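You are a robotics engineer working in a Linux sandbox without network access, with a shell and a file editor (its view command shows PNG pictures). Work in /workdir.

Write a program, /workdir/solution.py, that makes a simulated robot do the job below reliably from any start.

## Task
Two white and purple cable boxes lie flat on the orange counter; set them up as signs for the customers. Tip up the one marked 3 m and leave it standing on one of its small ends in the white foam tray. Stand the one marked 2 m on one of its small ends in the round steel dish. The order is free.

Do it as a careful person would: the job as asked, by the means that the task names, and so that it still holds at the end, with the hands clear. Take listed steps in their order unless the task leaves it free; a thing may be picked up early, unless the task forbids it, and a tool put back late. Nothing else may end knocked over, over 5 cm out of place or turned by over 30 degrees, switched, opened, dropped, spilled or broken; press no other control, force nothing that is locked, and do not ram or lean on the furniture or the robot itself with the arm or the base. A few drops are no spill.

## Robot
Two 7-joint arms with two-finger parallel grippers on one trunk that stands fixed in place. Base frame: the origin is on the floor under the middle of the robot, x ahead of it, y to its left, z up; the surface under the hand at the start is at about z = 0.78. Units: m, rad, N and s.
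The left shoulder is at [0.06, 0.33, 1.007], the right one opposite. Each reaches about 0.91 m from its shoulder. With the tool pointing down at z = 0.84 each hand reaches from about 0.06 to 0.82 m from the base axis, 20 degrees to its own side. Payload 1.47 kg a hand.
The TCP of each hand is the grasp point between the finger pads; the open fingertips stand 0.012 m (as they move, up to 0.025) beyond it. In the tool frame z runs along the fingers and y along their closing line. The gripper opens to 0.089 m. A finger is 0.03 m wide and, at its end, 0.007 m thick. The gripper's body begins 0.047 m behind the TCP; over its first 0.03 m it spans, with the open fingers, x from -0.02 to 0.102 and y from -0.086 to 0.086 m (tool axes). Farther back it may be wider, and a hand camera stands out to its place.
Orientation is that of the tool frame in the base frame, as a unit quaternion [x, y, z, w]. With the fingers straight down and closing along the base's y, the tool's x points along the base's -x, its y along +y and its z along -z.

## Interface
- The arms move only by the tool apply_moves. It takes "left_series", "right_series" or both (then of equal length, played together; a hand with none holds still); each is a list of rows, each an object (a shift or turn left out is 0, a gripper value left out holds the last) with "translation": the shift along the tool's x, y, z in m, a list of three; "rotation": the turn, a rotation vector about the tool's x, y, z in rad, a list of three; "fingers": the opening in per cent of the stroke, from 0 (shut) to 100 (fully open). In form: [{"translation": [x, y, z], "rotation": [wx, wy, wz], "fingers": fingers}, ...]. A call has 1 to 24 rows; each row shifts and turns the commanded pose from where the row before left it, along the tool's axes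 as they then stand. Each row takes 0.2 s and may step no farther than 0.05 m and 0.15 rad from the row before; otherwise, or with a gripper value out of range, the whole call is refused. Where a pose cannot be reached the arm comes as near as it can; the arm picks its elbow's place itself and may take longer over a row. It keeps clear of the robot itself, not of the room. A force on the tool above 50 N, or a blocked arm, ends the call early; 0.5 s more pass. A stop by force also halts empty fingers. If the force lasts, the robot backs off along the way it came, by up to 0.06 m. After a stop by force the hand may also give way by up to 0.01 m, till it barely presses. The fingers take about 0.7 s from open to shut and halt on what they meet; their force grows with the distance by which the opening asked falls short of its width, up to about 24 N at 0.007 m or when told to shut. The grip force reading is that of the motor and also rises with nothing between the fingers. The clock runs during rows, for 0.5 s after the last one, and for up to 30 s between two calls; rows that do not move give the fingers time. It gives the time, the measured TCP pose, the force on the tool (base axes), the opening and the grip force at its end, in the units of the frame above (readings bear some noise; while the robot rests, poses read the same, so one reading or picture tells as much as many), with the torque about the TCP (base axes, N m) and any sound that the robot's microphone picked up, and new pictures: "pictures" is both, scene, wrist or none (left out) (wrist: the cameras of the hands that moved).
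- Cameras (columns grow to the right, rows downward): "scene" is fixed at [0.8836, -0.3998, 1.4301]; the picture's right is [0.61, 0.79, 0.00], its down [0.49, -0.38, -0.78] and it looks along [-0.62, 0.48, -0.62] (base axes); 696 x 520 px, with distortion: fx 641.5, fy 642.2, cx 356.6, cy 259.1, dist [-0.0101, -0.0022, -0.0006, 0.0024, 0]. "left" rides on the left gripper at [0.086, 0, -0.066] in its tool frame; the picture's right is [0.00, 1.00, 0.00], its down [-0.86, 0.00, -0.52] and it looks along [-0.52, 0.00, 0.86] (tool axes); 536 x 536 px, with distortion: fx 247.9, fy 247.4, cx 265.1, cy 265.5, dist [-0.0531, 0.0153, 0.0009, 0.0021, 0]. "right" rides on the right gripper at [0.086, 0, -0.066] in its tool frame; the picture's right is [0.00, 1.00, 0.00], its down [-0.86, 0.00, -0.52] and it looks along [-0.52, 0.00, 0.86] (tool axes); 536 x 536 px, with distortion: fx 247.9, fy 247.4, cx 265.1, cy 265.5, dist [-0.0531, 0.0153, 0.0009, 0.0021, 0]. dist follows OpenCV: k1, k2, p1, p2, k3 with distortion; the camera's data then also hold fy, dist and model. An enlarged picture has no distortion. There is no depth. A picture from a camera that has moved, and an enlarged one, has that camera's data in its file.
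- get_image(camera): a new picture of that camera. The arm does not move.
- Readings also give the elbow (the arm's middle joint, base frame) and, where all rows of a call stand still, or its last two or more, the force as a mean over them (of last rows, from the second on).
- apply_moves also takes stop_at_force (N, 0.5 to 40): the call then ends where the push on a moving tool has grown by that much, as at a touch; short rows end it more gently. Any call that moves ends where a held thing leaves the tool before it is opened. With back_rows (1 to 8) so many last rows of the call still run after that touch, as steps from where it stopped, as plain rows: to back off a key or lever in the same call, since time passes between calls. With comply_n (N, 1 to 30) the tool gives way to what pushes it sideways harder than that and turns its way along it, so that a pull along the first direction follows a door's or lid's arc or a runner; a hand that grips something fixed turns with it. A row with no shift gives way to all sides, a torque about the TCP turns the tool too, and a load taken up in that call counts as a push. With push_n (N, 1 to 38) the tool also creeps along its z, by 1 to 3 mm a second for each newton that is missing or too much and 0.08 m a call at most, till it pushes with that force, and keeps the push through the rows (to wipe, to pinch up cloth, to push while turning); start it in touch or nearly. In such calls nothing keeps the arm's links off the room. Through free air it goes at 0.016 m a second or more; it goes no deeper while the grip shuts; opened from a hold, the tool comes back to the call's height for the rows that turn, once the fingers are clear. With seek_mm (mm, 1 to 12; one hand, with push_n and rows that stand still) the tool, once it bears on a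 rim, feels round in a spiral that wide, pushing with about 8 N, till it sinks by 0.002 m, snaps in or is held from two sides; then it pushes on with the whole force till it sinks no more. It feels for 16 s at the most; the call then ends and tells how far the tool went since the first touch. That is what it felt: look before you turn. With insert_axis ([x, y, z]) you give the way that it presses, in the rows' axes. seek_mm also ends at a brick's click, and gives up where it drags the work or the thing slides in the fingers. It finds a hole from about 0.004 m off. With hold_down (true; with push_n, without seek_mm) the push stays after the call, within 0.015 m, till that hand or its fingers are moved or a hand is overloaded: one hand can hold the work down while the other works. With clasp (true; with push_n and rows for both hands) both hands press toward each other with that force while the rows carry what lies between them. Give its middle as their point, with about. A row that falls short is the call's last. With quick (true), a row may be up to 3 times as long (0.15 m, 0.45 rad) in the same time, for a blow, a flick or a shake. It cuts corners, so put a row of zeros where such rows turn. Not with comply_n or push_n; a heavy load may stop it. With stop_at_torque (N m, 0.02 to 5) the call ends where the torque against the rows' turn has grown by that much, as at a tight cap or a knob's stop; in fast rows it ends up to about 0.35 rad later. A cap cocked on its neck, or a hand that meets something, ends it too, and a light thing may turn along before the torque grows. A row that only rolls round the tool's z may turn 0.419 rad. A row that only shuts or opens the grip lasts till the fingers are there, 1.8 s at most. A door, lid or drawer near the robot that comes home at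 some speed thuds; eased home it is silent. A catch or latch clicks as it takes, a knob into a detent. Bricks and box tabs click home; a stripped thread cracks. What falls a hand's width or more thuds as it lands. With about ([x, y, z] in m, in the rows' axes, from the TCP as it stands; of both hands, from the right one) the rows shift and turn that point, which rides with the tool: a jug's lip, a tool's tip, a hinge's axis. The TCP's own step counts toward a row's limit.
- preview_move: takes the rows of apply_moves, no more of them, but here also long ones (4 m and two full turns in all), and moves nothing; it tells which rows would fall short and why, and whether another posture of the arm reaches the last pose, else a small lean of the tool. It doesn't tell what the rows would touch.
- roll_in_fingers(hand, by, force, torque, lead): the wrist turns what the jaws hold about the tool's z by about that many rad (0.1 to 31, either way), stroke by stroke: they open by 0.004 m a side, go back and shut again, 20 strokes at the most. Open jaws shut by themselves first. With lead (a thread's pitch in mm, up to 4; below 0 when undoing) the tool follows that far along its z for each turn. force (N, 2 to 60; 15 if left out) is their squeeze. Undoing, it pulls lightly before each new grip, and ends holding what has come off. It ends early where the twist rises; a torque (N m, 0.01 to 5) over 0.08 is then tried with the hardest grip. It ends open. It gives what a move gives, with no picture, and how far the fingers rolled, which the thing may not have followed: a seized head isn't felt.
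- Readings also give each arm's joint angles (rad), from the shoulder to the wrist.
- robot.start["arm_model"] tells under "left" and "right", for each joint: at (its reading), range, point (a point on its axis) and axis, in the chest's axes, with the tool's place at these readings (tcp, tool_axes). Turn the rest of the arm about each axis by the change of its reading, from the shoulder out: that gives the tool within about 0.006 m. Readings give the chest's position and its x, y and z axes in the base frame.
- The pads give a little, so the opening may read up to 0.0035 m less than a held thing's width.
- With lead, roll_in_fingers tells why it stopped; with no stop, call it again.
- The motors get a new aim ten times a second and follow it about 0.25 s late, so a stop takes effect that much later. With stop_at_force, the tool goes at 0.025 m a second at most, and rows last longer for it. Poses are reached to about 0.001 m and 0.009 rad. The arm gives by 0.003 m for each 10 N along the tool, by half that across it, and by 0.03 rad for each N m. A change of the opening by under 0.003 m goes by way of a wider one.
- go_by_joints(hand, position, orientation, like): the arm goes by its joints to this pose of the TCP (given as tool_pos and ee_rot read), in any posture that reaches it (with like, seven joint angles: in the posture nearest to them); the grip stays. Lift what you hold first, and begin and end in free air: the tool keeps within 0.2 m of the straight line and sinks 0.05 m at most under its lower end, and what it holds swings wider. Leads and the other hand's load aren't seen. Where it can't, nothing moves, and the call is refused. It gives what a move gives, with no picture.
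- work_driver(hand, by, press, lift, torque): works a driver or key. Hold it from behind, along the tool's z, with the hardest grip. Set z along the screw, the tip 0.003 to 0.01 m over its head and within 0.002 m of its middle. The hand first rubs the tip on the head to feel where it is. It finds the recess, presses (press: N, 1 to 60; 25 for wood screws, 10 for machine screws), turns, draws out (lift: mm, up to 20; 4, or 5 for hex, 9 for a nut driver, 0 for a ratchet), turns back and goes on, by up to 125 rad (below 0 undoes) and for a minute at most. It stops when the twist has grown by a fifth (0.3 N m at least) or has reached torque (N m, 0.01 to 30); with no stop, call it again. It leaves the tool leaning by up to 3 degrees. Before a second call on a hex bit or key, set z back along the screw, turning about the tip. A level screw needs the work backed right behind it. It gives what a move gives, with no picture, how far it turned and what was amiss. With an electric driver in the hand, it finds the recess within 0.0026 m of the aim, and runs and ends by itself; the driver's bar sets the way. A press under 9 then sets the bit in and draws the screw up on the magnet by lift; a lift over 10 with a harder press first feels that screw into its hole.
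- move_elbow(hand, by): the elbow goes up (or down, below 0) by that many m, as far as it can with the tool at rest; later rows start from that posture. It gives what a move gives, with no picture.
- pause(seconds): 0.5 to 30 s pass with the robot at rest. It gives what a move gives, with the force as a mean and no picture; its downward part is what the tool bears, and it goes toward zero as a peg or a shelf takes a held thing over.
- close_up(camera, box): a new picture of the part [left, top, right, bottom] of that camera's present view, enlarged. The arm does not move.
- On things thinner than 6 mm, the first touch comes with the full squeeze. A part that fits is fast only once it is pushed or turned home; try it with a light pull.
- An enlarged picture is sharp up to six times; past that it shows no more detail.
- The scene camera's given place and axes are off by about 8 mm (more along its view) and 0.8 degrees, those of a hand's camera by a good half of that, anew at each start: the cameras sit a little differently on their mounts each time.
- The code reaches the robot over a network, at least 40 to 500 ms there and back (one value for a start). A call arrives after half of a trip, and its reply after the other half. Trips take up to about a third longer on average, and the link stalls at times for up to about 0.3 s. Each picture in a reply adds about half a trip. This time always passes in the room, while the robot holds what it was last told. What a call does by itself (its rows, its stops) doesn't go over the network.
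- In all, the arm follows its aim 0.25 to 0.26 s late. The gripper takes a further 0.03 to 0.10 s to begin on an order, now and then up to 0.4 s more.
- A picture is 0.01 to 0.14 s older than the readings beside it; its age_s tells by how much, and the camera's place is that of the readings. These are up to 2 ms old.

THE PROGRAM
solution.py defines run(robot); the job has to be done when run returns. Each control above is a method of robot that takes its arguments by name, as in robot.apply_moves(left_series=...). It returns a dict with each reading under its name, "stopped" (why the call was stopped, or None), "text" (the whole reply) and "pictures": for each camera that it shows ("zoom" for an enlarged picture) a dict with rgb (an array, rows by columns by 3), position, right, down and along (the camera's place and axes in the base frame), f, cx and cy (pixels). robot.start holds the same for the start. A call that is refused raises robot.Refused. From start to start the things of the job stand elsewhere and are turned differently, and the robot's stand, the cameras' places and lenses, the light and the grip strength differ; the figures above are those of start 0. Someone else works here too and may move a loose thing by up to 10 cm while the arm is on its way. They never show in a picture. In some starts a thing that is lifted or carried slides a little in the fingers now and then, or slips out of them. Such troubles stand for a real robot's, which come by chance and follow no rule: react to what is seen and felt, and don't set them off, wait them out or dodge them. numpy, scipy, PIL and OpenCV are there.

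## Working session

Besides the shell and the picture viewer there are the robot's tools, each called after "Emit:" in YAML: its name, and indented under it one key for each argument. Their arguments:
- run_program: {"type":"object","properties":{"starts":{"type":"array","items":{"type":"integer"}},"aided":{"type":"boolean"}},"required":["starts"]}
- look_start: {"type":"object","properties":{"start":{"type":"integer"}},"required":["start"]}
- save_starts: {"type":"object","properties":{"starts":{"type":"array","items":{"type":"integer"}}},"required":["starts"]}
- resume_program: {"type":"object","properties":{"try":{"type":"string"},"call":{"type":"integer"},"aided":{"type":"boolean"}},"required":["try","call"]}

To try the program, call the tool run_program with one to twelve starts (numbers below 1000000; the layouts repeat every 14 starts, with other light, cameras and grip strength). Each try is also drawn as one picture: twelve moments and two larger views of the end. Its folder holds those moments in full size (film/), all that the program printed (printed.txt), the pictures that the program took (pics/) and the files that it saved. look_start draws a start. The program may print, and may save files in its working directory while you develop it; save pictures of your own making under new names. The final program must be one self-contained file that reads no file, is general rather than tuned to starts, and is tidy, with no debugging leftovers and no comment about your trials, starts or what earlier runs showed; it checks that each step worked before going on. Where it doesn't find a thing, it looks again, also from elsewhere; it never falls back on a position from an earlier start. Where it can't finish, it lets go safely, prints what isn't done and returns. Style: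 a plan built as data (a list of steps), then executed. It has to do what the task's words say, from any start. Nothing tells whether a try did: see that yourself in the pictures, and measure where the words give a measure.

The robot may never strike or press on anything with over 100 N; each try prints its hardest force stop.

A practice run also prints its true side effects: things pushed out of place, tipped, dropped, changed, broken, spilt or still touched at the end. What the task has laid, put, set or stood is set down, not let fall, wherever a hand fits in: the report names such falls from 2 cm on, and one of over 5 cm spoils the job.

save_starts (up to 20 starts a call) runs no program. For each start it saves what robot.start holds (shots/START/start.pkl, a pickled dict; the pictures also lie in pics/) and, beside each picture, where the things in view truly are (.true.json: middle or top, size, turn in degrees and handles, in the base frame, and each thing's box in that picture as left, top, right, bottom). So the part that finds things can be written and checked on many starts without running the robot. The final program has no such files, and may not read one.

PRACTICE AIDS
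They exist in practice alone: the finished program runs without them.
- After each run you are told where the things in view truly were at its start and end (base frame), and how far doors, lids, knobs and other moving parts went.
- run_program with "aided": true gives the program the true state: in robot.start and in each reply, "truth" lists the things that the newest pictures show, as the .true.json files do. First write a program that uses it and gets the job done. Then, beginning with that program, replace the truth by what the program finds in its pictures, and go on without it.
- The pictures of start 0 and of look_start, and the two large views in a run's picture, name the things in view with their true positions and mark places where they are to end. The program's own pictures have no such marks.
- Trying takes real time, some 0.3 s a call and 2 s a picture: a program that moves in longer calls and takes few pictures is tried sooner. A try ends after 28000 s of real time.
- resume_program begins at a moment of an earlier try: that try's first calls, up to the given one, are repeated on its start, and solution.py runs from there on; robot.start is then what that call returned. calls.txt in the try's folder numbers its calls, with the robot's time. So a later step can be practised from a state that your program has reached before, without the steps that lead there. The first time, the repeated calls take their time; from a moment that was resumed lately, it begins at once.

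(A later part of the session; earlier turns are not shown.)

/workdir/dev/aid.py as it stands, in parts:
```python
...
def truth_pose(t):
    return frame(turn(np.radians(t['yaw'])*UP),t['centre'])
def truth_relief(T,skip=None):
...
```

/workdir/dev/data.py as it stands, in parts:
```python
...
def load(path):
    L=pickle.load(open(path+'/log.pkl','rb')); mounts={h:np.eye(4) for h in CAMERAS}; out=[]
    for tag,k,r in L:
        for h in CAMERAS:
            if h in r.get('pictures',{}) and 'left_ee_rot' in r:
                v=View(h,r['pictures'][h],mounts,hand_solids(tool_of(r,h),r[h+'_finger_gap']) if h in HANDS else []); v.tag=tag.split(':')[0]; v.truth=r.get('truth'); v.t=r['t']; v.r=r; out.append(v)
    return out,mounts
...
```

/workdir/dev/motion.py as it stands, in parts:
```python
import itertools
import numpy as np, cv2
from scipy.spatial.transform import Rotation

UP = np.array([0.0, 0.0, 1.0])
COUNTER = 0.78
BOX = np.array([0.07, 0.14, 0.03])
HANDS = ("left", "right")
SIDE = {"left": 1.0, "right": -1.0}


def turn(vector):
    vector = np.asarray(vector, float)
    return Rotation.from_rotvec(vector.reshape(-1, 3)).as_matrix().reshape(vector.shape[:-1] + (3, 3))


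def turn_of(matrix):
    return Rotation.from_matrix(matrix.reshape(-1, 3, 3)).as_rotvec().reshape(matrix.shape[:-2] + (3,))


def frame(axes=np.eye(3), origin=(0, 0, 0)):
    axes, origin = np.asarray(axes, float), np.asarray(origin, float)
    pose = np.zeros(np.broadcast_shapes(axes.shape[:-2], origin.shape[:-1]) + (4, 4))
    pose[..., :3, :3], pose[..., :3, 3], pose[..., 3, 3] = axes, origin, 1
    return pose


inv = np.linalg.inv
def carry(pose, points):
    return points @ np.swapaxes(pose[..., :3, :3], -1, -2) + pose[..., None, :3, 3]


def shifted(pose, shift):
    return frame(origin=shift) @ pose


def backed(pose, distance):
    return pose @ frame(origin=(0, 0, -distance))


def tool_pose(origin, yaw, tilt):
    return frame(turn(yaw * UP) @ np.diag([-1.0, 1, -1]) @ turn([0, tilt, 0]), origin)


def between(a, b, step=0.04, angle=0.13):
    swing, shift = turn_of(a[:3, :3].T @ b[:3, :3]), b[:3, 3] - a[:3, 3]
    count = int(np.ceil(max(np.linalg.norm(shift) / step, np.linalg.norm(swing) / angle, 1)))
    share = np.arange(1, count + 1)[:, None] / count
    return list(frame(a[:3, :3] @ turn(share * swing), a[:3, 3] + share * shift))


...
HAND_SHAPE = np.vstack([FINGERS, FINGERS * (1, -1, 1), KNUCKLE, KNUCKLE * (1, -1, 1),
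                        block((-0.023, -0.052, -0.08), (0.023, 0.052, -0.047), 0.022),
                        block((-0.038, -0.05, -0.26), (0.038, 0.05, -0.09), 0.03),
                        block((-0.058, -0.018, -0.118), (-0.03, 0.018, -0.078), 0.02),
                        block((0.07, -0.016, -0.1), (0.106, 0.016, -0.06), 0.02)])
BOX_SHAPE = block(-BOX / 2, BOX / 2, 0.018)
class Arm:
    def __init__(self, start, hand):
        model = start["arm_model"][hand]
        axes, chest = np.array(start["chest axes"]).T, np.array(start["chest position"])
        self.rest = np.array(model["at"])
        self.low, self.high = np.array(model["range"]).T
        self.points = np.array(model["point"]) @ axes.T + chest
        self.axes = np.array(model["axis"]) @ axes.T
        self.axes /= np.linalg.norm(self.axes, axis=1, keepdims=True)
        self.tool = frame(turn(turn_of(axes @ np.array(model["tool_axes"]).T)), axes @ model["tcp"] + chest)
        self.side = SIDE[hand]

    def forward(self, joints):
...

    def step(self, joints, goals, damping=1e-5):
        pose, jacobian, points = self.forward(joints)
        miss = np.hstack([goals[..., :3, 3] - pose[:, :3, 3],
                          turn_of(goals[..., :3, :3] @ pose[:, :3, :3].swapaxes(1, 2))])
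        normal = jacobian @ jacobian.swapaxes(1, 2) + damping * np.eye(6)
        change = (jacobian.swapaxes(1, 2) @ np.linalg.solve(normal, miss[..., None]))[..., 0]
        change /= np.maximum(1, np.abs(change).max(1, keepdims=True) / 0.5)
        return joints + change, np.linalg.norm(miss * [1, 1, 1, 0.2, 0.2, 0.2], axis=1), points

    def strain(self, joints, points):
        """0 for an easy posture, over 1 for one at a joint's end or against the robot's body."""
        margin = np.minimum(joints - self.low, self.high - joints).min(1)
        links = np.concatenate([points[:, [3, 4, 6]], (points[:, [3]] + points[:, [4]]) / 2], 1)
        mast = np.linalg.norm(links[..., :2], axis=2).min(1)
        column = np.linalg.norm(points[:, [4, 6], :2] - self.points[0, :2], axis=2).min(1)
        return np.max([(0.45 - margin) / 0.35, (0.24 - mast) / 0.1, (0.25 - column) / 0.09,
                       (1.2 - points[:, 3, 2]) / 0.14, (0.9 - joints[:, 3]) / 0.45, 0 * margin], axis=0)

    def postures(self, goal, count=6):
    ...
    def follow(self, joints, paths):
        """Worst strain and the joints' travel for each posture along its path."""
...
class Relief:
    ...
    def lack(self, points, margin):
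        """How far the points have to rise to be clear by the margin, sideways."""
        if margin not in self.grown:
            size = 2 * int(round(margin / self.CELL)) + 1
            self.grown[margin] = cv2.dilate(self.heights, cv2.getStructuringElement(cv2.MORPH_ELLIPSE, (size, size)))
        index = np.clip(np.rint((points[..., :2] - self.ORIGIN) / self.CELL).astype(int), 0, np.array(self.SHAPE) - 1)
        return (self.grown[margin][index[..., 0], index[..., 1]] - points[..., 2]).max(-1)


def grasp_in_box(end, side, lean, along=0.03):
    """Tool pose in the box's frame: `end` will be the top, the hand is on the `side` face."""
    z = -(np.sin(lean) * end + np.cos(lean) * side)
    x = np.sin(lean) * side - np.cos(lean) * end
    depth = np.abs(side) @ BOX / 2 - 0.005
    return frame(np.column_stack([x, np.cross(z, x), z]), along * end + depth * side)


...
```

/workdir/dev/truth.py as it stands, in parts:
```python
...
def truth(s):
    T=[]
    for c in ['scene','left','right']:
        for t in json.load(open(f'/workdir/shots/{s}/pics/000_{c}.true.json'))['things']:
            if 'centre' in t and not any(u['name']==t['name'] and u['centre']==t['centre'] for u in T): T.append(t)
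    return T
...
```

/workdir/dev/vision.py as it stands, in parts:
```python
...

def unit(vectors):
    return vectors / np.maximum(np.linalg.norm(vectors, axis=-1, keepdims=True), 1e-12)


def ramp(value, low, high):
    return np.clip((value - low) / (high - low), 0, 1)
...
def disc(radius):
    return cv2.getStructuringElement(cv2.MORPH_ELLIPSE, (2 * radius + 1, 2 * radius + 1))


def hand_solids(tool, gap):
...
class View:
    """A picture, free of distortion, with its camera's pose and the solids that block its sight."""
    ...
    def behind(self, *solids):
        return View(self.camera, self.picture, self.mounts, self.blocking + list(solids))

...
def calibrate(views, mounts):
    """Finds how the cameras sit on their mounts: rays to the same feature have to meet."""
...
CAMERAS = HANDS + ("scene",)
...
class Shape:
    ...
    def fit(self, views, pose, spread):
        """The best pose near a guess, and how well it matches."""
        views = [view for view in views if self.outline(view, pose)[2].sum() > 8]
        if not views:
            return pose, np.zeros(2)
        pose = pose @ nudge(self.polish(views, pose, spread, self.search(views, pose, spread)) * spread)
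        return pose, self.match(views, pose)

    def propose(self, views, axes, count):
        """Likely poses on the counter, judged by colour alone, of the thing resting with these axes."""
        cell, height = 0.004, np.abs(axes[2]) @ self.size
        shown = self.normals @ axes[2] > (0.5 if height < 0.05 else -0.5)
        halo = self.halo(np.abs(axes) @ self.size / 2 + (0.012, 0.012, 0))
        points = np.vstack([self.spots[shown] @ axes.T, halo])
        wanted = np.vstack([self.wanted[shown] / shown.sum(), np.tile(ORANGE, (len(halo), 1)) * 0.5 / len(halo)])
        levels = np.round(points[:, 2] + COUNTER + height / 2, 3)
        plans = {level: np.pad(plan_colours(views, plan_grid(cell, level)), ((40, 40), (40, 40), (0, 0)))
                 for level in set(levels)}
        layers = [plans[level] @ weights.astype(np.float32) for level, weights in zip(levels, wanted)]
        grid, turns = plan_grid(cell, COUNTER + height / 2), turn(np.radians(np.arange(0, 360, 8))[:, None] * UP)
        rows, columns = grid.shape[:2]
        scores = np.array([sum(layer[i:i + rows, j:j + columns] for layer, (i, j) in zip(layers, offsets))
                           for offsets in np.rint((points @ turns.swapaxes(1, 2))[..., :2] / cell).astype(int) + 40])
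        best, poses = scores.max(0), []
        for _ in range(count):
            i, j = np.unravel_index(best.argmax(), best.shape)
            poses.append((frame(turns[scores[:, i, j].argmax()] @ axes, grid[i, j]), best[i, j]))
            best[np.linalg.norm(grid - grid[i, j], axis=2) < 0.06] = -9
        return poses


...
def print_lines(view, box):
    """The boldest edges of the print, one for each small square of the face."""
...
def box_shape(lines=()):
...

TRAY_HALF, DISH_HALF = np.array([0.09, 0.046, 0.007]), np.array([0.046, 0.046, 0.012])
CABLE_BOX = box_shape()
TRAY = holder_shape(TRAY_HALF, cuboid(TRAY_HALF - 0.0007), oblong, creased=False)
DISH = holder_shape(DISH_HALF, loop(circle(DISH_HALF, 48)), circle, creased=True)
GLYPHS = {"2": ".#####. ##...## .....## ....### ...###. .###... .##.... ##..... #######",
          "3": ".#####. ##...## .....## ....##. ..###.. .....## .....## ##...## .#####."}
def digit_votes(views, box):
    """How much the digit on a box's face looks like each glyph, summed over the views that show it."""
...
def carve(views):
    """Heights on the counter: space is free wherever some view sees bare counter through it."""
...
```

```bash
cd /workdir; grep -B2 -A4 "fall short" runs/002_start0/printed.txt | cut -c1-600 | head -40; grep -h "out of reach\|meet the other" runs/*/out.txt | cut -c1-500 | head -5; python - <<'E'
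import pickle
L=pickle.load(open('/workdir/runs/005_start4/log.pkl','rb'))
print(L[0][2]['arm_model']['left']); print([r['text'] for t,k,r in L if t.startswith('touch')][0])
E
```

```text
dish2 err [-0.0002  0.0016  0.0011] [-0.0062 -0.003  -0.0011] None [0.562, -0.337, -0.147, 2.789, -0.417, 0.442, -2.365] 13.4
tray err [ 0.0013 -0.0009 -0.0007] [0.002 0.006 0.004] None [0.648, 0.36, -0.269, 1.665, 0.106, 1.136, -2.798] 16.3
{'stopped': None, 'text': 'left hand would fall short: row 2, 3 (row 2: the arm is stretched; short by 0.397 m and 0.0 rad; no clear posture reaches the last pose from here)', 'left hand would fall short': 'row 2, 3 (row 2: the arm is stretched; short by 0.397 m and 0.0 rad; no clear posture reaches the last pose from here)', 'truth': [{'name': 'boxed cable', 'centre': [0.392, -0.186, 0.795], 'size': [0.07, 0.14, 0.03], 'yaw': 55.0, 'tilt': 0, 'foot_top_z': [0.78, 0.81]}, {'name': 'foam screen tray', 'centre': [0.61, 0.1, 0.787], 'size': [0.18, 0.092, 0.014], 'yaw': 84.0, 'tilt': 0, 'foot_top_
side err [ 0.     -0.0001  0.    ] [ 0.004 -0.004 -0.004] None [0.761, -0.223, -0.154, 2.18, -0.035, 1.178, -2.513] 19.3
look_left err [-0.0101 -0.0201 -0.009 ] [0.136  0.1357 0.2816] None [2.1, -2.019, -0.576, 2.318, -1.079, 1.836, -3.06] 24.0
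side2 err [-0.0009  0.0005  0.0004] [ 0.0028 -0.     -0.0028] None [0.592, -0.222, 0.003, 2.18, -0.002, 1.183, -0.972] 29.0
102 r leave 20  gap 0.0887 {'right hand out of reach, approached as far as the arm can': 'row 3 (row 3: the arm would meet the other arm; short by 0.02 m and 0.0 rad)'} 
103 r up 68  gap 0.0887 {'right hand out of reach, approached as far as the arm can': 'row 1 (row 1: the arm would meet the other arm; short by 0.032 m and 0.0 rad)'} 
94 r leave 24  gap 0.0887 {'right hand out of reach, approached as far as the arm can': 'row 2 (row 2: the arm would meet the other arm; short by 0.025 m and 0.0 rad)'} 
31 l pre 103  gap 0.0886 {'left hand out of reach, approached as far as the arm can': 'row 2 (row 2: the arm would meet the other arm; short by 0.013 m and 0.0 rad)'} 
34 l down 152  gap 0.0886 {'left hand out of reach, approached as far as the arm can': 'row 1 (row 1: the arm would meet the other arm; short by 0.032 m and 0.0 rad)'} 
{'at': [1.27095, -0.74107, -0.51173, 2.10138, -0.34086, 1.70519, -2.31064], 'range': [[-3.05433, 3.05433], [-2.02458, 2.05949], [-3.05433, 3.05433], [-0.05236, 3.15905], [-3.05433, 3.05433], [-1.65806, 3.10669], [-3.05433, 3.05433]], 'point': [[0.06, 0.33, 0.0], [0.06, 0.33, 0.0], [0.0016, 0.519, 0.2161], [0.0361, 0.4943, 0.2471], [0.2774, 0.2684, 0.3655], [0.2774, 0.2684, 0.3655], [0.3288, 0.2123, 0.2685]], 'axis': [[0.0, 0.0, -1.0], [0.9554, 0.2954, 0.0], [0.1994, -0.645, -0.7377], [0.7263, 0.6027, -0.3305], [-0.6683, 0.7317, -0.1344], [0.7383, 0.6744, 0.0007], [-0.0008, -0.0002, 1.0]], 'slides': [False, False, False, False, False, False, False], 'tcp': [0.3289, 0.2123, 0.1187], 'tool_axes': [[-1.0, -0.0003, -0.0008], [-0.0003, 1.0, 0.0002], [0.0008, 0.0002, -1.0]]}
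t: 65.9
left_tool_pos: [0.3001, 0.5498, 1.12]
left_ee_rot: [0.709, -0.705, 0.0, -0.002]
left_contact_force: [0.7, 0.2, 0.6]
left_ft_torque: [0.01, -0.02, 0.01]
left_finger_gap: 0.0889
left_grip_force: 0.1
left_joint angles: [-0.354, -0.524, -0.271, 2.068, -0.136, 1.578, -2.159]
left_elbow: [-0.0403, 0.311, 1.2875]
right_tool_pos: [0.6511, 0.151, 0.8843]
right_ee_rot: [0.039, 0.913, -0.015, 0.406]
right_contact_force: [0.3, -0.4, 0.0]
right_ft_torque: [0.06, -0.03, 0.02]
right_finger_gap: 0.0701
right_grip_force: 27.4
right_joint angles: [0.75, 0.831, 0.084, 1.292, -1.122, 0.752, -1.504]
right_elbow: [0.2418, -0.1541, 1.1672]
right joints allow a turn about the tool's z of: [5.585, -1.571]
chest position: [0.0001, 0.0001, 1.0071]
chest axes: [[1.0, 0.0, 0.0], [0.0, 1.0, 0.0], [0.0, 0.0, 1.0]]
stopped in row 8 (right hand): the force on the tool changed by as much as was asked; the commanded pose now lies on the row's line, as far along as the tool got
```

```bash
cd /workdir/dev; df -h /workdir | tail -1; cp motion.py motion_old.py; python - <<'E'
s=open('motion.py').read()
i=s.index('def grasp_in_box')
s=s[:i]+'''Way = namedtuple("Way", "cost hand posture end grasp down over up")


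def grasp_in_box(end, side, lean, along):
    """Tool pose in the box's frame: `end` will be the top, the hand and its camera are on the `side` face."""
    z = -(np.sin(lean) * end + np.cos(lean) * side)
    x = np.sin(lean) * side - np.cos(lean) * end
    depth = np.abs(side) @ BOX / 2 - 0.005
    return frame(np.column_stack([x, np.cross(z, x), z]), along * end + depth * side)


def grasps(box, relief):
    """The grasps that come from above and close level, each with its end and its cost."""
    sides = {(0, 0, 1): 0, (0, 0, -1): 1, (1, 0, 0): 2, (-1, 0, 0): 2}
    for sense, side, lean in itertools.product((1, -1), sides, np.radians((42, 34, 26))):
        end, alongs = np.array([0.0, sense, 0.0]), np.array([0.03, 0.015, 0.04])
        choice = np.array([grasp_in_box(end, np.array(side), lean, along) for along in alongs])
        costs = relief.crowding(carry(box @ choice, HAND_SHAPE)) + 30 * np.abs(alongs - alongs[0])
        grasp = choice[costs.argmin()]
        if (box @ grasp)[2, 2] < -0.4 and abs((box @ grasp)[2, 1]) < 0.5:
            yield end, grasp, costs.min() + sides[side] + 4 * (sense < 0) + 1.5 * abs(lean - np.radians(40))


def uprighting(pose, end):
    """The shortest turn that brings this end of a box to the top."""
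    axis = pose[:3, :3] @ end
    return unit(np.cross(axis, UP)) * np.arccos(np.clip(axis[2], -1, 1))


def carry_paths(box, grasp, end, spins, goal, relief):
    """Box poses (spins x steps) from the lift to the hover over the goal, tipping up on the way."""
    share = np.linspace(0, 1, 29)
    axes = turn(spins[:, None, None] * share[:, None] * UP) @ turn(share[:, None] * uprighting(box, end)) @ box[:3, :3]
    boxes = frame(axes, (box[:3, 3] + share[:, None] * (goal - box[:3, 3])) * (1, 1, 0))
    heights = relief.lack(carry(boxes, np.vstack([BOX_SHAPE, carry(grasp, HAND_SHAPE)])), 0.02) + CLEARANCE
    heights[:, 0] = np.maximum(heights[:, 0], box[2, 3] + CLEARANCE)
    steps_apart = np.maximum(np.abs(share[:, None] - share) * (len(share) - 1) - 1, 0)
    boxes[..., 2, 3] = (heights[:, None, :] - 0.012 * steps_apart).max(2)
    return boxes


def rising(poses):
    """The poses straight above these, up to the height for free travel."""
    return np.stack([shifted(poses, share * (TRANSIT - poses[..., 2, 3:]) * UP) for share in np.linspace(0, 1, 8)], -3)


def plan_ways(arms, box, holder, sign, relief):
    """Ways to stand the box in its holder that an arm can follow, the best one first."""
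    goal, notch = np.r_[holder[:2, 3], COUNTER + sign.floor + BOX[1] / 2], np.radians(15)
    options = {hand: [] for hand in arms}
    for end, grasp, cost in grasps(box, relief):
        width = holder[:3, :3].T @ turn(uprighting(box, end)) @ box[:3, 0]
        heading = np.arctan2(width[1], width[0])
        spins = np.arange(-23, 23) * notch + (-heading % notch)
        span = BOX[0] * np.abs(np.sin(heading + spins)) + BOX[2] * np.abs(np.cos(heading + spins))
        boxes = carry_paths(box, grasp, end, spins, goal, relief)
        down, up = rising(box @ grasp)[::-1], rising(frame(boxes[:, -1, :3, :3], goal) @ grasp)
        costs = cost + relief.crowding(carry(up[:, 0], HAND_SHAPE)) + 30 * (boxes[..., 2, 3].max(1) - goal[2])
        costs += 300 * np.maximum(span + 0.03 - sign.width, 0) + 2 * span / sign.width
        wrists = carry(up[:, 0], np.array([[0, 0, -0.22]]))[:, 0]
        for hand, arm in arms.items():
            within = np.flatnonzero(np.linalg.norm(wrists - arm.points[0], axis=1) < 0.72)
            options[hand] += [Way(costs[i], hand, posture, end, grasp, down, boxes[i] @ grasp, up[i])
                              for posture in arm.postures(down[0]) for i in within]
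    ways = []
    for hand, own in options.items():
        if own:
            paths = np.array([np.vstack([way.down, way.over, way.up]) for way in own])
            strains, travels = arms[hand].follow(np.array([way.posture for way in own]), paths)
            ways += [way._replace(cost=way.cost + 2 * strain ** 2 + 0.1 * travel)
                     for way, strain, travel in zip(own, strains, travels) if strain < 1]
    return sorted(ways, key=lambda way: way.cost)
'''
s=s.replace('''import itertools
''','''import itertools
from collections import Counter, namedtuple
''')
s=s.replace('''SIDE = {"left": 1.0, "right": -1.0}
''','''SIDE = {"left": 1.0, "right": -1.0}
CLEARANCE = 0.025
TRANSIT = 1.1
''')
s=s.replace('''def backed(pose, distance):
    return pose @ frame(origin=(0, 0, -distance))


''','''def unit(vectors):
    return vectors / np.maximum(np.linalg.norm(vectors, axis=-1, keepdims=True), 1e-12)


''')
s=s.replace('''        self.side = SIDE[hand]
''','''        self.avoid = np.array([[0.0, 0.0, 9.0]])
''')
s=s.replace('''        column = np.linalg.norm(points[:, [4, 6], :2] - self.points[0, :2], axis=2).min(1)
        return np.max([(0.45 - margin) / 0.35, (0.24 - mast) / 0.1, (0.25 - column) / 0.09,
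''','''        column = np.linalg.norm(points[:, [4, 6], :2] - self.points[0, :2], axis=2).min(1)
        other = np.linalg.norm(links[:, :, None] - self.avoid, axis=3).min((1, 2))
        return np.max([(0.45 - margin) / 0.35, (0.24 - mast) / 0.1, (0.25 - column) / 0.09, (0.26 - other) / 0.09,
''')
s=s.replace('''    def step(self, joints''','''    def skeleton(self, joints):
        pose, _, points = self.forward(joints[None])
        bends = np.vstack([points[0, 0] - 0.25 * UP, points[0, [0, 3, 4, 6]], pose[0, :3, 3]])
        return np.linspace(bends[:-1], bends[1:], 5).reshape(-1, 3)

    def step(self, joints''')
s=s.replace('''- points[..., 2]).max(-1)

''','''- points[..., 2]).max(-1)

    def crowding(self, points):
        return 400 * np.maximum(self.lack(points, 0.004), 0) + 30 * np.maximum(self.lack(points, 0.02), 0)

''')
open('motion.py','w').write(s)
s=open('vision.py').read()
s=s.replace('''def unit(vectors):
    return vectors / np.maximum(np.linalg.norm(vectors, axis=-1, keepdims=True), 1e-12)


''','')
s=s.replace("            poses.append((frame(turns[scores[:, i, j].argmax()] @ axes, grid[i, j]), best[i, j]))","            poses.append(frame(turns[scores[:, i, j].argmax()] @ axes, grid[i, j]))")
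s+='''

def leeway(axis, across, along, about, off):
    """Likely shifts and turns of a thing that moves mainly in the plane square to one of its axes."""
    axis = np.abs(axis)
    return np.r_[across + (along - across) * axis, off + (about - off) * axis]


def fit_resting(shape, views, pose):
    return shape.fit(views, pose, leeway(pose[2, :3], 0.006, 0.003, 0.06, 0.005))


def distance(a, b):
    return np.linalg.norm(a[:3, 3] - b[:3, 3])


def find_boxes(views, known):
    """The poses of up to two cable boxes, looked for where they were and then in each way of resting."""
    def fitted(guess):
        pose, match = fit_resting(CABLE_BOX, views, guess)
        if match[0] < 0.7 and match[1] > 0.4:
            leaning, other = CABLE_BOX.fit(views, pose, leeway(pose[2, :3], 0.006, 0.008, 0.06, 0.12))
            if other.sum() > match.sum() + 0.05:
                return leaning, other
        return pose, match

    fits = [fitted(pose) for pose in known]
    for rests in ([(0, 0, 0)], [(0, 2, 0), (1, 0, 0), (-1, 0, 0), (0, 1, 0), (0, -1, 0)]):
        fits += [fitted(pose) for axes in turn(np.array(rests) * np.pi / 2) for pose in CABLE_BOX.propose(views, axes, 3)]
        boxes = []
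        for pose, match in sorted(fits, key=lambda fit: -fit[1].sum()):
            if match[0] > 0.5 and match[1] > 0.7 and all(distance(pose, other) > 0.055 for other in boxes):
                boxes.append(pose)
        if len(boxes) >= 2:
            break
    return boxes[:2]


def name_boxes(views, boxes, known):
    """Tells the boxes apart by their digits or, where no view shows one, by where they last were."""
    def leaning_to_three(pose):
        votes = digit_votes(views, pose)
        away = {digit: distance(pose, known[digit]) if digit in known else 0.1 for digit in GLYPHS}
        return votes["3"] - votes["2"] + 0.25 * np.tanh((away["2"] - away["3"]) / 0.05)

    scores = [leaning_to_three(pose) for pose in boxes]
    middle = np.mean(scores) if len(boxes) == 2 else 0
    return {"3" if score > middle else "2": pose for pose, score in zip(boxes, scores) if abs(score - middle) > 0.1}


def find_holder(shape, views, known):
    guesses = known + shape.propose(views, np.eye(3), 3)
    pose, match = max((fit_resting(shape, views, guess) for guess in guesses), key=lambda fit: fit[1].sum())
    return pose if match[0] > 0.55 and match[1] > 0.75 else None


def footprint(shape, pose, spare=0):
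    points = (carry(pose, shape.points)[:, 1::-1] - Relief.ORIGIN[::-1]) / Relief.CELL
    mask = cv2.fillConvexPoly(np.zeros(Relief.SHAPE, np.uint8), cv2.convexHull(np.rint(points).astype(np.int32)), 1)
    return cv2.dilate(mask, disc(spare)) > 0


def relief_round(carved, things, lifted):
    """The carved heights with the known things at their true size, without the box to be lifted."""
    heights = carved.copy()
    for shape, pose in things + [(CABLE_BOX, lifted)]:
        heights[footprint(shape, pose, 3) | footprint(shape, pose, 6) & (carved < COUNTER + 0.02)] = COUNTER
    for shape, pose in things:
        heights = np.maximum(heights, footprint(shape, pose) * np.float32(carry(pose, shape.points)[:, 2].max()))
    return Relief(heights)
'''
open('vision.py','w').write(s)
E
cat > control.py <<'E'
from vision import *

Sign = namedtuple("Sign", "digit holder shape floor width slack")
SIGNS = (Sign("3", "white foam tray", TRAY, floor=0.004, width=0.08, slack=0.008),
         Sign("2", "round steel dish", DISH, floor=0.009, width=np.inf, slack=0.002))
ROUNDS = 14
STROKE = 0.089
HAND_CAMERA = np.array([0.086, 0.0, -0.066])
LOOKOUTS = ((0.38, 0.2, 0.3, 0.0), (0.5, 0.32, np.pi / 2, 0.55), (0.6, 0.14, np.pi, 0.3))
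LOOKOUT_SHIFTS = ((0.0, 0.0), (0.04, -0.1), (-0.03, 0.1))


class Setback(Exception):
    """A step didn't work; the job goes on from a new survey."""


def parking(hand):
    return tool_pose((0.2, SIDE[hand] * 0.66, 1.15), SIDE[hand] * np.pi / 2, 0)


def lookouts(hand, shift):
    for x, y, yaw, tilt in LOOKOUTS:
        pose = tool_pose((x + shift[0], SIDE[hand] * (y + shift[1]), TRANSIT), SIDE[hand] * yaw, tilt)
        yield shifted(pose, -(pose[:3, :3] @ HAND_CAMERA) * (1, 1, 0))


def rows_through(poses):
    steps = [inv(a) @ b for a, b in zip(poses, poses[1:])]
    return [{"translation": step[:3, 3].tolist(), "rotation": turn_of(step[:3, :3]).tolist()} for step in steps]


def stands_on(box, floor, tilt):
    """Whether a box is upright within so many degrees, with its foot down on a holder's floor."""
    return abs(box[2, 1]) > np.cos(np.radians(tilt)) and box[2, 3] - BOX[1] / 2 < COUNTER + floor + 0.006


class Worker:
    def __init__(self, robot):
        self.robot, self.state = robot, robot.start
        self.arms = {hand: Arm(robot.start, hand) for hand in HANDS}
        for hand, other in zip(HANDS, HANDS[::-1]):
            self.arms[other].avoid = self.arms[hand].skeleton(self.arms[hand].postures(parking(hand))[0])
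        self.mounts, self.calibrated = dict.fromkeys(CAMERAS, np.eye(4)), False
        self.boxes, self.holders, self.last_seen, self.blind_surveys = {}, {}, {}, 0
        self.hand, self.trail = HANDS[0], []
        self.carved = self.relief = self.ways = self.way = self.shape = self.held = self.view = None

    @property
    def tool(self):
        return frame(Rotation.from_quat(self.state[f"{self.hand}_ee_rot"]).as_matrix(), self.state[f"{self.hand}_tool_pos"])

    @property
    def gap(self):
        return self.state[f"{self.hand}_finger_gap"]

    def send(self, rows, **options):
        self.state = self.robot.apply_moves(**{f"{self.hand}_series": rows}, **options)

    def move(self, poses, step=0.04, **options):
        """Moves the hand through the poses and gives the distance by which it missed the last."""
        path = [self.tool]
        for pose in poses:
            path += between(path[-1], pose, step)
        rows = rows_through(path)
        for first in range(0, len(rows), 24):
            self.send(rows[first:first + 24], **options)
            if self.state["stopped"]:
                break
        return distance(self.tool, path[-1])

    def travel(self, poses):
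        if self.move(poses) > 0.008 or self.state["stopped"]:
            raise Setback(self.state["stopped"] or f"the {self.hand} hand fell short")

    def jump(self, pose, posture=None):
        postures = self.arms[self.hand].postures(pose) if posture is None else [posture]
        like = {"like": postures[0].tolist()} if postures else {}
        self.state = self.robot.go_by_joints(hand=self.hand, position=pose[:3, 3].tolist(),
                                             orientation=Rotation.from_matrix(pose[:3, :3]).as_quat().tolist(), **like)
        if distance(self.tool, pose) > 0.02:
            raise Setback(f"the {self.hand} arm didn't arrive")

    def park(self):
        if distance(self.tool, parking(self.hand)) > 0.02:
            if self.tool[2, 3] < TRANSIT - 0.03:
                self.move(rising(self.tool)[1:], step=0.02)
            self.jump(parking(self.hand))

    def look(self):
        self.send([{}], pictures="wrist")
        self.view = View(self.hand, self.state["pictures"][self.hand], self.mounts, hand_solids(self.tool, self.gap))
        return self.view

    def grips_box(self):
        return abs(self.gap - np.abs(self.way.grasp[:3, 1]) @ BOX) < 0.006

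    def sight_held(self, sign):
        """Measures anew how the box sits in the fingers, as it may have slid, and gives its pose."""
        for wide in (1, 2):
            view = self.look()
            if not self.grips_box():
                raise Setback("the box slipped out of the fingers")
            spread = wide * leeway(self.held[1, :3], 0.011, 0.001, 0.12, 0.01)
            box, match = self.shape.fit([view], self.tool @ self.held, spread)
            if match[0] > 0.5:
                self.held, self.last_seen[sign.digit] = inv(self.tool) @ box, box
                return box
        raise Setback("the box in the hand can't be made out")

    def sight_holder(self, sign, box):
        expected, view = self.holders[sign], self.view.behind(carry(box, BOX_CORNERS))
        holder, match = fit_resting(sign.shape, [view], expected)
        if match[0] < 0.45 or distance(holder, expected) > 0.02:
            raise Setback(f"the {sign.holder} is no longer where it was")
        return holder

    def is_set(self, sign):
        if sign.digit not in self.boxes or sign not in self.holders:
            return False
        box = self.boxes[sign.digit]
        inside = np.abs((inv(self.holders[sign]) @ box)[:2, 3]) < sign.shape.size[:2] / 2 - BOX[2] / 2
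        return inside.all() and stands_on(box, sign.floor, tilt=7)

    # The steps of the plan

    def clear_hands(self, sign):
        """Lays a box that is still held back where it came from, and parks both hands."""
        trail, self.trail = self.trail, []
        if trail and self.grips_box():
            self.move([shifted(pose, 0.02 * UP) for pose in [self.tool] + trail[:0:-1]])
            self.move(trail[:1], step=0.004, stop_at_force=8)
        for self.hand in (self.hand, *HANDS):
            if self.gap < STROKE - 0.004:
                self.let_go(sign)
            self.park()

    def survey(self, sign):
        """Finds the boxes, the holders and what stands in the way, from other places if it missed one before."""
        self.boxes, views = {}, []
        for self.hand in HANDS:
            for pose in lookouts(self.hand, LOOKOUT_SHIFTS[self.blind_surveys % len(LOOKOUT_SHIFTS)]):
                self.jump(pose)
                views.append(self.look())
            self.park()
        views.append(View("scene", self.robot.get_image(camera="scene")["pictures"]["scene"], self.mounts))
        if not self.calibrated:
            self.calibrated = calibrate(views, self.mounts) > 150
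            views = [view.behind() for view in views]
        if self.calibrated:
            boxes = find_boxes(views, list(self.last_seen.values()))
            self.boxes, self.carved = name_boxes(views, boxes, self.last_seen), carve(views)
            self.last_seen.update(self.boxes)
            views = [view.behind(*[carry(box, BOX_CORNERS) for box in boxes]) for view in views]
            found = {s: find_holder(s.shape, views, [self.holders[s]] if s in self.holders else []) for s in SIGNS}
            self.holders = {s: pose for s, pose in found.items() if pose is not None}
        self.blind_surveys += len(self.boxes) + len(self.holders) < 4

    def plan_way(self, sign):
        if sign.digit not in self.boxes or sign not in self.holders:
            raise Setback(f"the box or the {sign.holder} wasn't found")
        things = [(CABLE_BOX, pose) for digit, pose in self.boxes.items() if digit != sign.digit]
        things += [(s.shape, pose) for s, pose in self.holders.items()]
        self.relief = relief_round(self.carved, things, self.boxes[sign.digit])
        self.ways = plan_ways(self.arms, self.boxes[sign.digit], self.holders[sign], sign, self.relief)

    def reach_over(self, sign):
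        """Brings a hand high over the box, in a posture from which the robot can go the whole way."""
        for way in self.ways[:10]:
            if way.hand != self.hand:
                self.park()
            self.hand, self.way = way.hand, way
            try:
                self.jump(way.down[0], way.posture)
            except self.robot.Refused:
                continue
            rows = rows_through([self.tool, way.down[-1], *way.over[::2], way.up[0], way.up[-1]])
            if not any("fall short" in key for key in self.robot.preview_move(**{f"{self.hand}_series": rows})):
                return
        raise Setback("no arm has a way from the box to its place")

    def take_hold(self, sign):
        """Comes down in stages, making sure of the box at each, and grips it."""
        box = self.boxes[sign.digit]
        for height, allowed in ((0.09, 0.012), (0.045, 0.005)):
            self.travel([shifted(box @ self.way.grasp, height * UP)])
            seen, match = fit_resting(CABLE_BOX, [self.look()], box)
            if match[0] < 0.55 or distance(seen, box) > allowed:
                raise Setback("the box is no longer where it was")
            votes = digit_votes([self.view], seen)
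            if votes[sign.digit] < max(votes.values()) - 0.1:
                raise Setback("this box bears the other number")
            box = frame(seen[:3, :3], np.r_[seen[:2, 3], box[2, 3]])
        if self.move([box @ self.way.grasp], step=0.005, stop_at_force=8) > 0.007:
            raise Setback("the fingers met something on the way down")
        self.send([{"fingers": 0}])
        box, match = fit_resting(CABLE_BOX, [self.look()], seen)
        if not self.grips_box() or match[0] < 0.5:
            raise Setback("the fingers didn't get the box")
        self.shape, self.held, self.trail = box_shape(print_lines(self.view, box)), inv(self.tool) @ box, [self.tool]

    def tip_up(self, sign):
        """Lifts the box and carries it over its holder, turning it upright."""
        over = self.way.over
        lift = shifted(self.tool, (over[0, 2, 3] - self.tool[2, 3]) * UP)
        for stage, part in enumerate((lift[None], over[1:15], over[15:])):
            lack = self.relief.lack(carry(part @ self.held, BOX_SHAPE), 0.02).max() + CLEARANCE
            part = shifted(part, max(lack, 0) * UP)
            self.travel(part)
            self.trail += list(part)
            self.sight_held(sign)
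            if stage == 0 and (np.abs(inv(self.held)[:3, 3]) - BOX / 2).max() > 0.004:
                raise Setback("the box has slid to the fingertips")

    def set_down(self, sign):
        """Lines the box up over its holder and lowers it until it stands there."""
        box, hover = self.tool @ self.held, COUNTER + sign.shape.size[2] + CLEARANCE + BOX[1] / 2
        for _ in range(12):
            aim, tilt = self.sight_holder(sign, box)[:2, 3], uprighting(box, self.way.end)
            if np.linalg.norm(aim - box[:2, 3]) < sign.slack and np.linalg.norm(tilt) < np.radians(1):
                depth = box[2, 3] - BOX[1] / 2 - COUNTER - sign.floor + 0.008
                self.move([shifted(self.tool, -depth * UP)], step=0.003, stop_at_force=3)
                box = self.sight_held(sign)
                if stands_on(box, sign.floor, tilt=2.5):
                    self.trail = []
                    return
                self.travel([shifted(self.tool, (hover - box[2, 3]) * UP)])
            else:
                self.travel([frame(turn(tilt) @ box[:3, :3], np.r_[aim, hover]) @ inv(self.held)])
            box = self.sight_held(sign)
        raise Setback(f"the box doesn't come to stand in the {sign.holder}")

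    def let_go(self, sign):
        self.send([{"fingers": min(100 * (self.gap + 0.008) / STROKE, 100)}])
        self.send([{"fingers": 100}])

    def confirm(self, sign):
        if not self.is_set(sign):
            raise Setback(f"the box isn't seen standing in the {sign.holder}")


LOOK = (Worker.clear_hands, Worker.survey)
TRANSFER = (Worker.plan_way, Worker.reach_over, Worker.take_hold, Worker.tip_up, Worker.set_down, Worker.let_go)


def build_plan(signs):
    return [(step, sign) for sign in signs for step in (*TRANSFER, *LOOK, Worker.confirm)]


def execute(worker, plan, setbacks):
    """Runs the steps in their order and tells whether all of them worked."""
    for step, sign in plan:
        try:
            step(worker, sign)
        except (Setback, worker.robot.Refused) as trouble:
            print(f"{step.__name__}{f' ({sign.digit} m)' if sign else ''}: {trouble}")
            setbacks[sign] += 1
            return False
    return True


def run(robot):
    worker, setbacks = Worker(robot), Counter()
    for _ in range(ROUNDS):
        if execute(worker, [(step, None) for step in LOOK], setbacks):
            todo = sorted((sign for sign in SIGNS if not worker.is_set(sign)), key=lambda sign: setbacks[sign] // 4)
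            if execute(worker, build_plan(todo), setbacks) and all(map(worker.is_set, SIGNS)):
                print("Both boxes stand in their places.")
                return
    execute(worker, [(Worker.clear_hands, None)], setbacks)
    for sign in SIGNS:
        if not worker.is_set(sign):
            print(f"Not done: the {sign.digit} m box doesn't stand in the {sign.holder}.")
E
sed -i 's/^TRAY_HALF, DISH_HALF/BOX_CORNERS = corners(-BOX \/ 2, BOX \/ 2)\nTRAY_HALF, DISH_HALF/' vision.py
cat > t12.py <<'E'
from control import *; from aid import *; from truth import truth; import pickle,time
np.set_printoptions(precision=2,suppress=True,linewidth=170)
class R: pass
for s in range(14):
    r=R(); r.start=pickle.load(open(f'../shots/{s}/start.pkl','rb')); w=Worker(r); T=truth(s)
    if s==0:
        for h in HANDS:
            print(h,w.arms[h].postures(parking(h))[:1])
            for sh in LOOKOUT_SHIFTS:
                for p in lookouts(h,sh): print(p[:3,3],w.arms[h].postures(p)[:1])
    out=f'{s}'
    for k,(sign,name) in enumerate(zip(SIGNS,('foam screen tray','steel screw dish'))):
        B=[t for t in T if t['name']=='boxed cable']; H=truth_pose([t for t in T if t['name']==name][0])
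        for flip in(0,1):
            b=truth_pose(B[k])@frame(turn(flip*np.pi*UP)); t0=time.time(); W=plan_ways(w.arms,b,H,sign,truth_relief(T,B[k]))
            out+=f' | {len(W)} {W[0].hand[0]} c{W[0].cost:.1f} e{W[0].end[1]:+.0f} {time.time()-t0:.1f}s' if W else ' | NONE'
    print(out)
E
python t12.py
```

```text
/dev/vda        252G  2.2G   80G   3% /
left [array([-0.02, -0.6 , -0.75,  1.85, -0.4 ,  1.73, -2.32])]
[0.46 0.23 1.1 ] [array([ 0.25, -0.21,  0.  ,  1.88,  0.  ,  1.47, -2.59])]
[0.5  0.36 1.1 ] [array([-0.06, -0.04, -0.28,  1.76,  0.51,  1.61, -1.94])]
[0.54 0.14 1.1 ] [array([ 0.07, -0.11,  0.34,  1.86, -0.09,  1.11,  0.44])]
[0.5  0.13 1.1 ] [array([ 0.4 ,  0.04,  0.04,  1.62, -0.  ,  1.49, -2.41])]
[0.54 0.26 1.1 ] [array([-0.04,  0.02, -0.08,  1.72,  0.55,  1.49, -1.76])]
[0.58 0.04 1.1 ] [array([ 0.52,  0.19,  0.06,  1.51, -0.19,  1.19,  0.62])]
[0.43 0.33 1.1 ] [array([ 0.75, -0.44, -0.57,  2.01, -0.23,  1.51, -2.6 ])]
[0.47 0.46 1.1 ] [array([-0.57,  0.03,  0.  ,  1.67,  0.46,  1.74, -2.13])]
[0.51 0.24 1.1 ] [array([ 0.04, -0.31,  0.16,  2.07, -0.01,  1.09,  0.2 ])]
right [array([-0.02, -0.6 , -0.76,  1.85, -0.4 ,  1.73, -2.32])]
[ 0.46 -0.23  1.1 ] [array([ 0.25, -0.21,  0.  ,  1.88,  0.  ,  1.47, -2.59])]
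[ 0.5  -0.36  1.1 ] [array([-0.06, -0.04, -0.28,  1.76,  0.51,  1.61, -1.94])]
[ 0.54 -0.14  1.1 ] [array([ 0.07, -0.11,  0.33,  1.86, -0.09,  1.11,  0.44])]
[ 0.5  -0.13  1.1 ] [array([ 0.4 ,  0.04,  0.04,  1.62, -0.  ,  1.49, -2.41])]
[ 0.54 -0.26  1.1 ] [array([-0.04,  0.02, -0.08,  1.72,  0.55,  1.49, -1.76])]
[ 0.58 -0.04  1.1 ] [array([ 0.52,  0.19,  0.06,  1.51, -0.19,  1.19,  0.62])]
[ 0.43 -0.33  1.1 ] [array([ 0.75, -0.44, -0.57,  2.01, -0.23,  1.51, -2.6 ])]
[ 0.47 -0.46  1.1 ] [array([-0.57,  0.03, -0.  ,  1.67,  0.46,  1.75, -2.13])]
[ 0.51 -0.24  1.1 ] [array([ 0.04, -0.31,  0.16,  2.07, -0.01,  1.09,  0.2 ])]
0 | 411 l c3.1 e+1 1.9s | 411 r c2.5 e+1 1.8s | 572 l c1.8 e+1 2.4s | 572 r c1.8 e+1 2.4s
1 | 243 l c2.3 e+1 1.4s | 243 r c2.4 e+1 1.2s | 430 l c1.9 e+1 1.5s | 430 r c1.9 e+1 1.4s
2 | 64 r c4.2 e+1 1.2s | 64 r c3.2 e+1 1.0s | 475 r c1.8 e+1 1.5s | 475 l c1.6 e+1 1.4s
3 | 121 r c2.4 e+1 1.0s | 121 r c6.4 e-1 1.0s | 545 r c1.7 e+1 1.9s | 545 l c2.0 e+1 2.0s
4 | 338 r c2.6 e+1 1.8s | 338 l c2.8 e+1 1.8s | 396 l c2.3 e+1 2.0s | 396 l c1.7 e+1 1.6s
5 | 248 l c3.2 e+1 1.1s | 248 l c2.6 e+1 1.2s | 550 r c1.6 e+1 2.4s | 550 r c2.0 e+1 2.3s
6 | 237 l c3.2 e+1 1.3s | 237 r c2.7 e+1 1.2s | 521 l c1.7 e+1 1.4s | 521 r c2.1 e+1 1.8s
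7 | 375 r c2.6 e+1 1.7s | 375 l c3.0 e+1 1.6s | 618 r c1.8 e+1 2.2s | 618 r c1.6 e+1 1.9s
8 | 202 r c2.5 e+1 1.3s | 202 r c2.5 e+1 1.3s | 638 l c1.7 e+1 2.0s | 638 l c1.7 e+1 1.9s
9 | 215 r c2.3 e+1 1.3s | 215 l c2.8 e+1 1.6s | 446 r c1.6 e+1 2.1s | 446 r c1.7 e+1 2.1s
10 | 52 r c3.9 e+1 1.0s | 52 r c4.0 e+1 1.0s | 234 r c1.8 e+1 2.2s | 234 r c1.7 e+1 2.2s
11 | 389 r c2.5 e+1 1.9s | 389 r c2.6 e+1 1.9s | 246 r c1.8 e+1 2.0s | 246 r c1.7 e+1 2.1s
12 | 392 l c2.6 e+1 1.5s | 392 r c2.4 e+1 1.4s | 597 l c1.8 e+1 2.3s | 597 l c2.4 e+1 2.3s
13 | 405 l c2.3 e+1 1.4s | 405 r c2.6 e+1 1.4s | 693 l c1.8 e+1 2.5s | 693 r c1.7 e+1 2.4s
```

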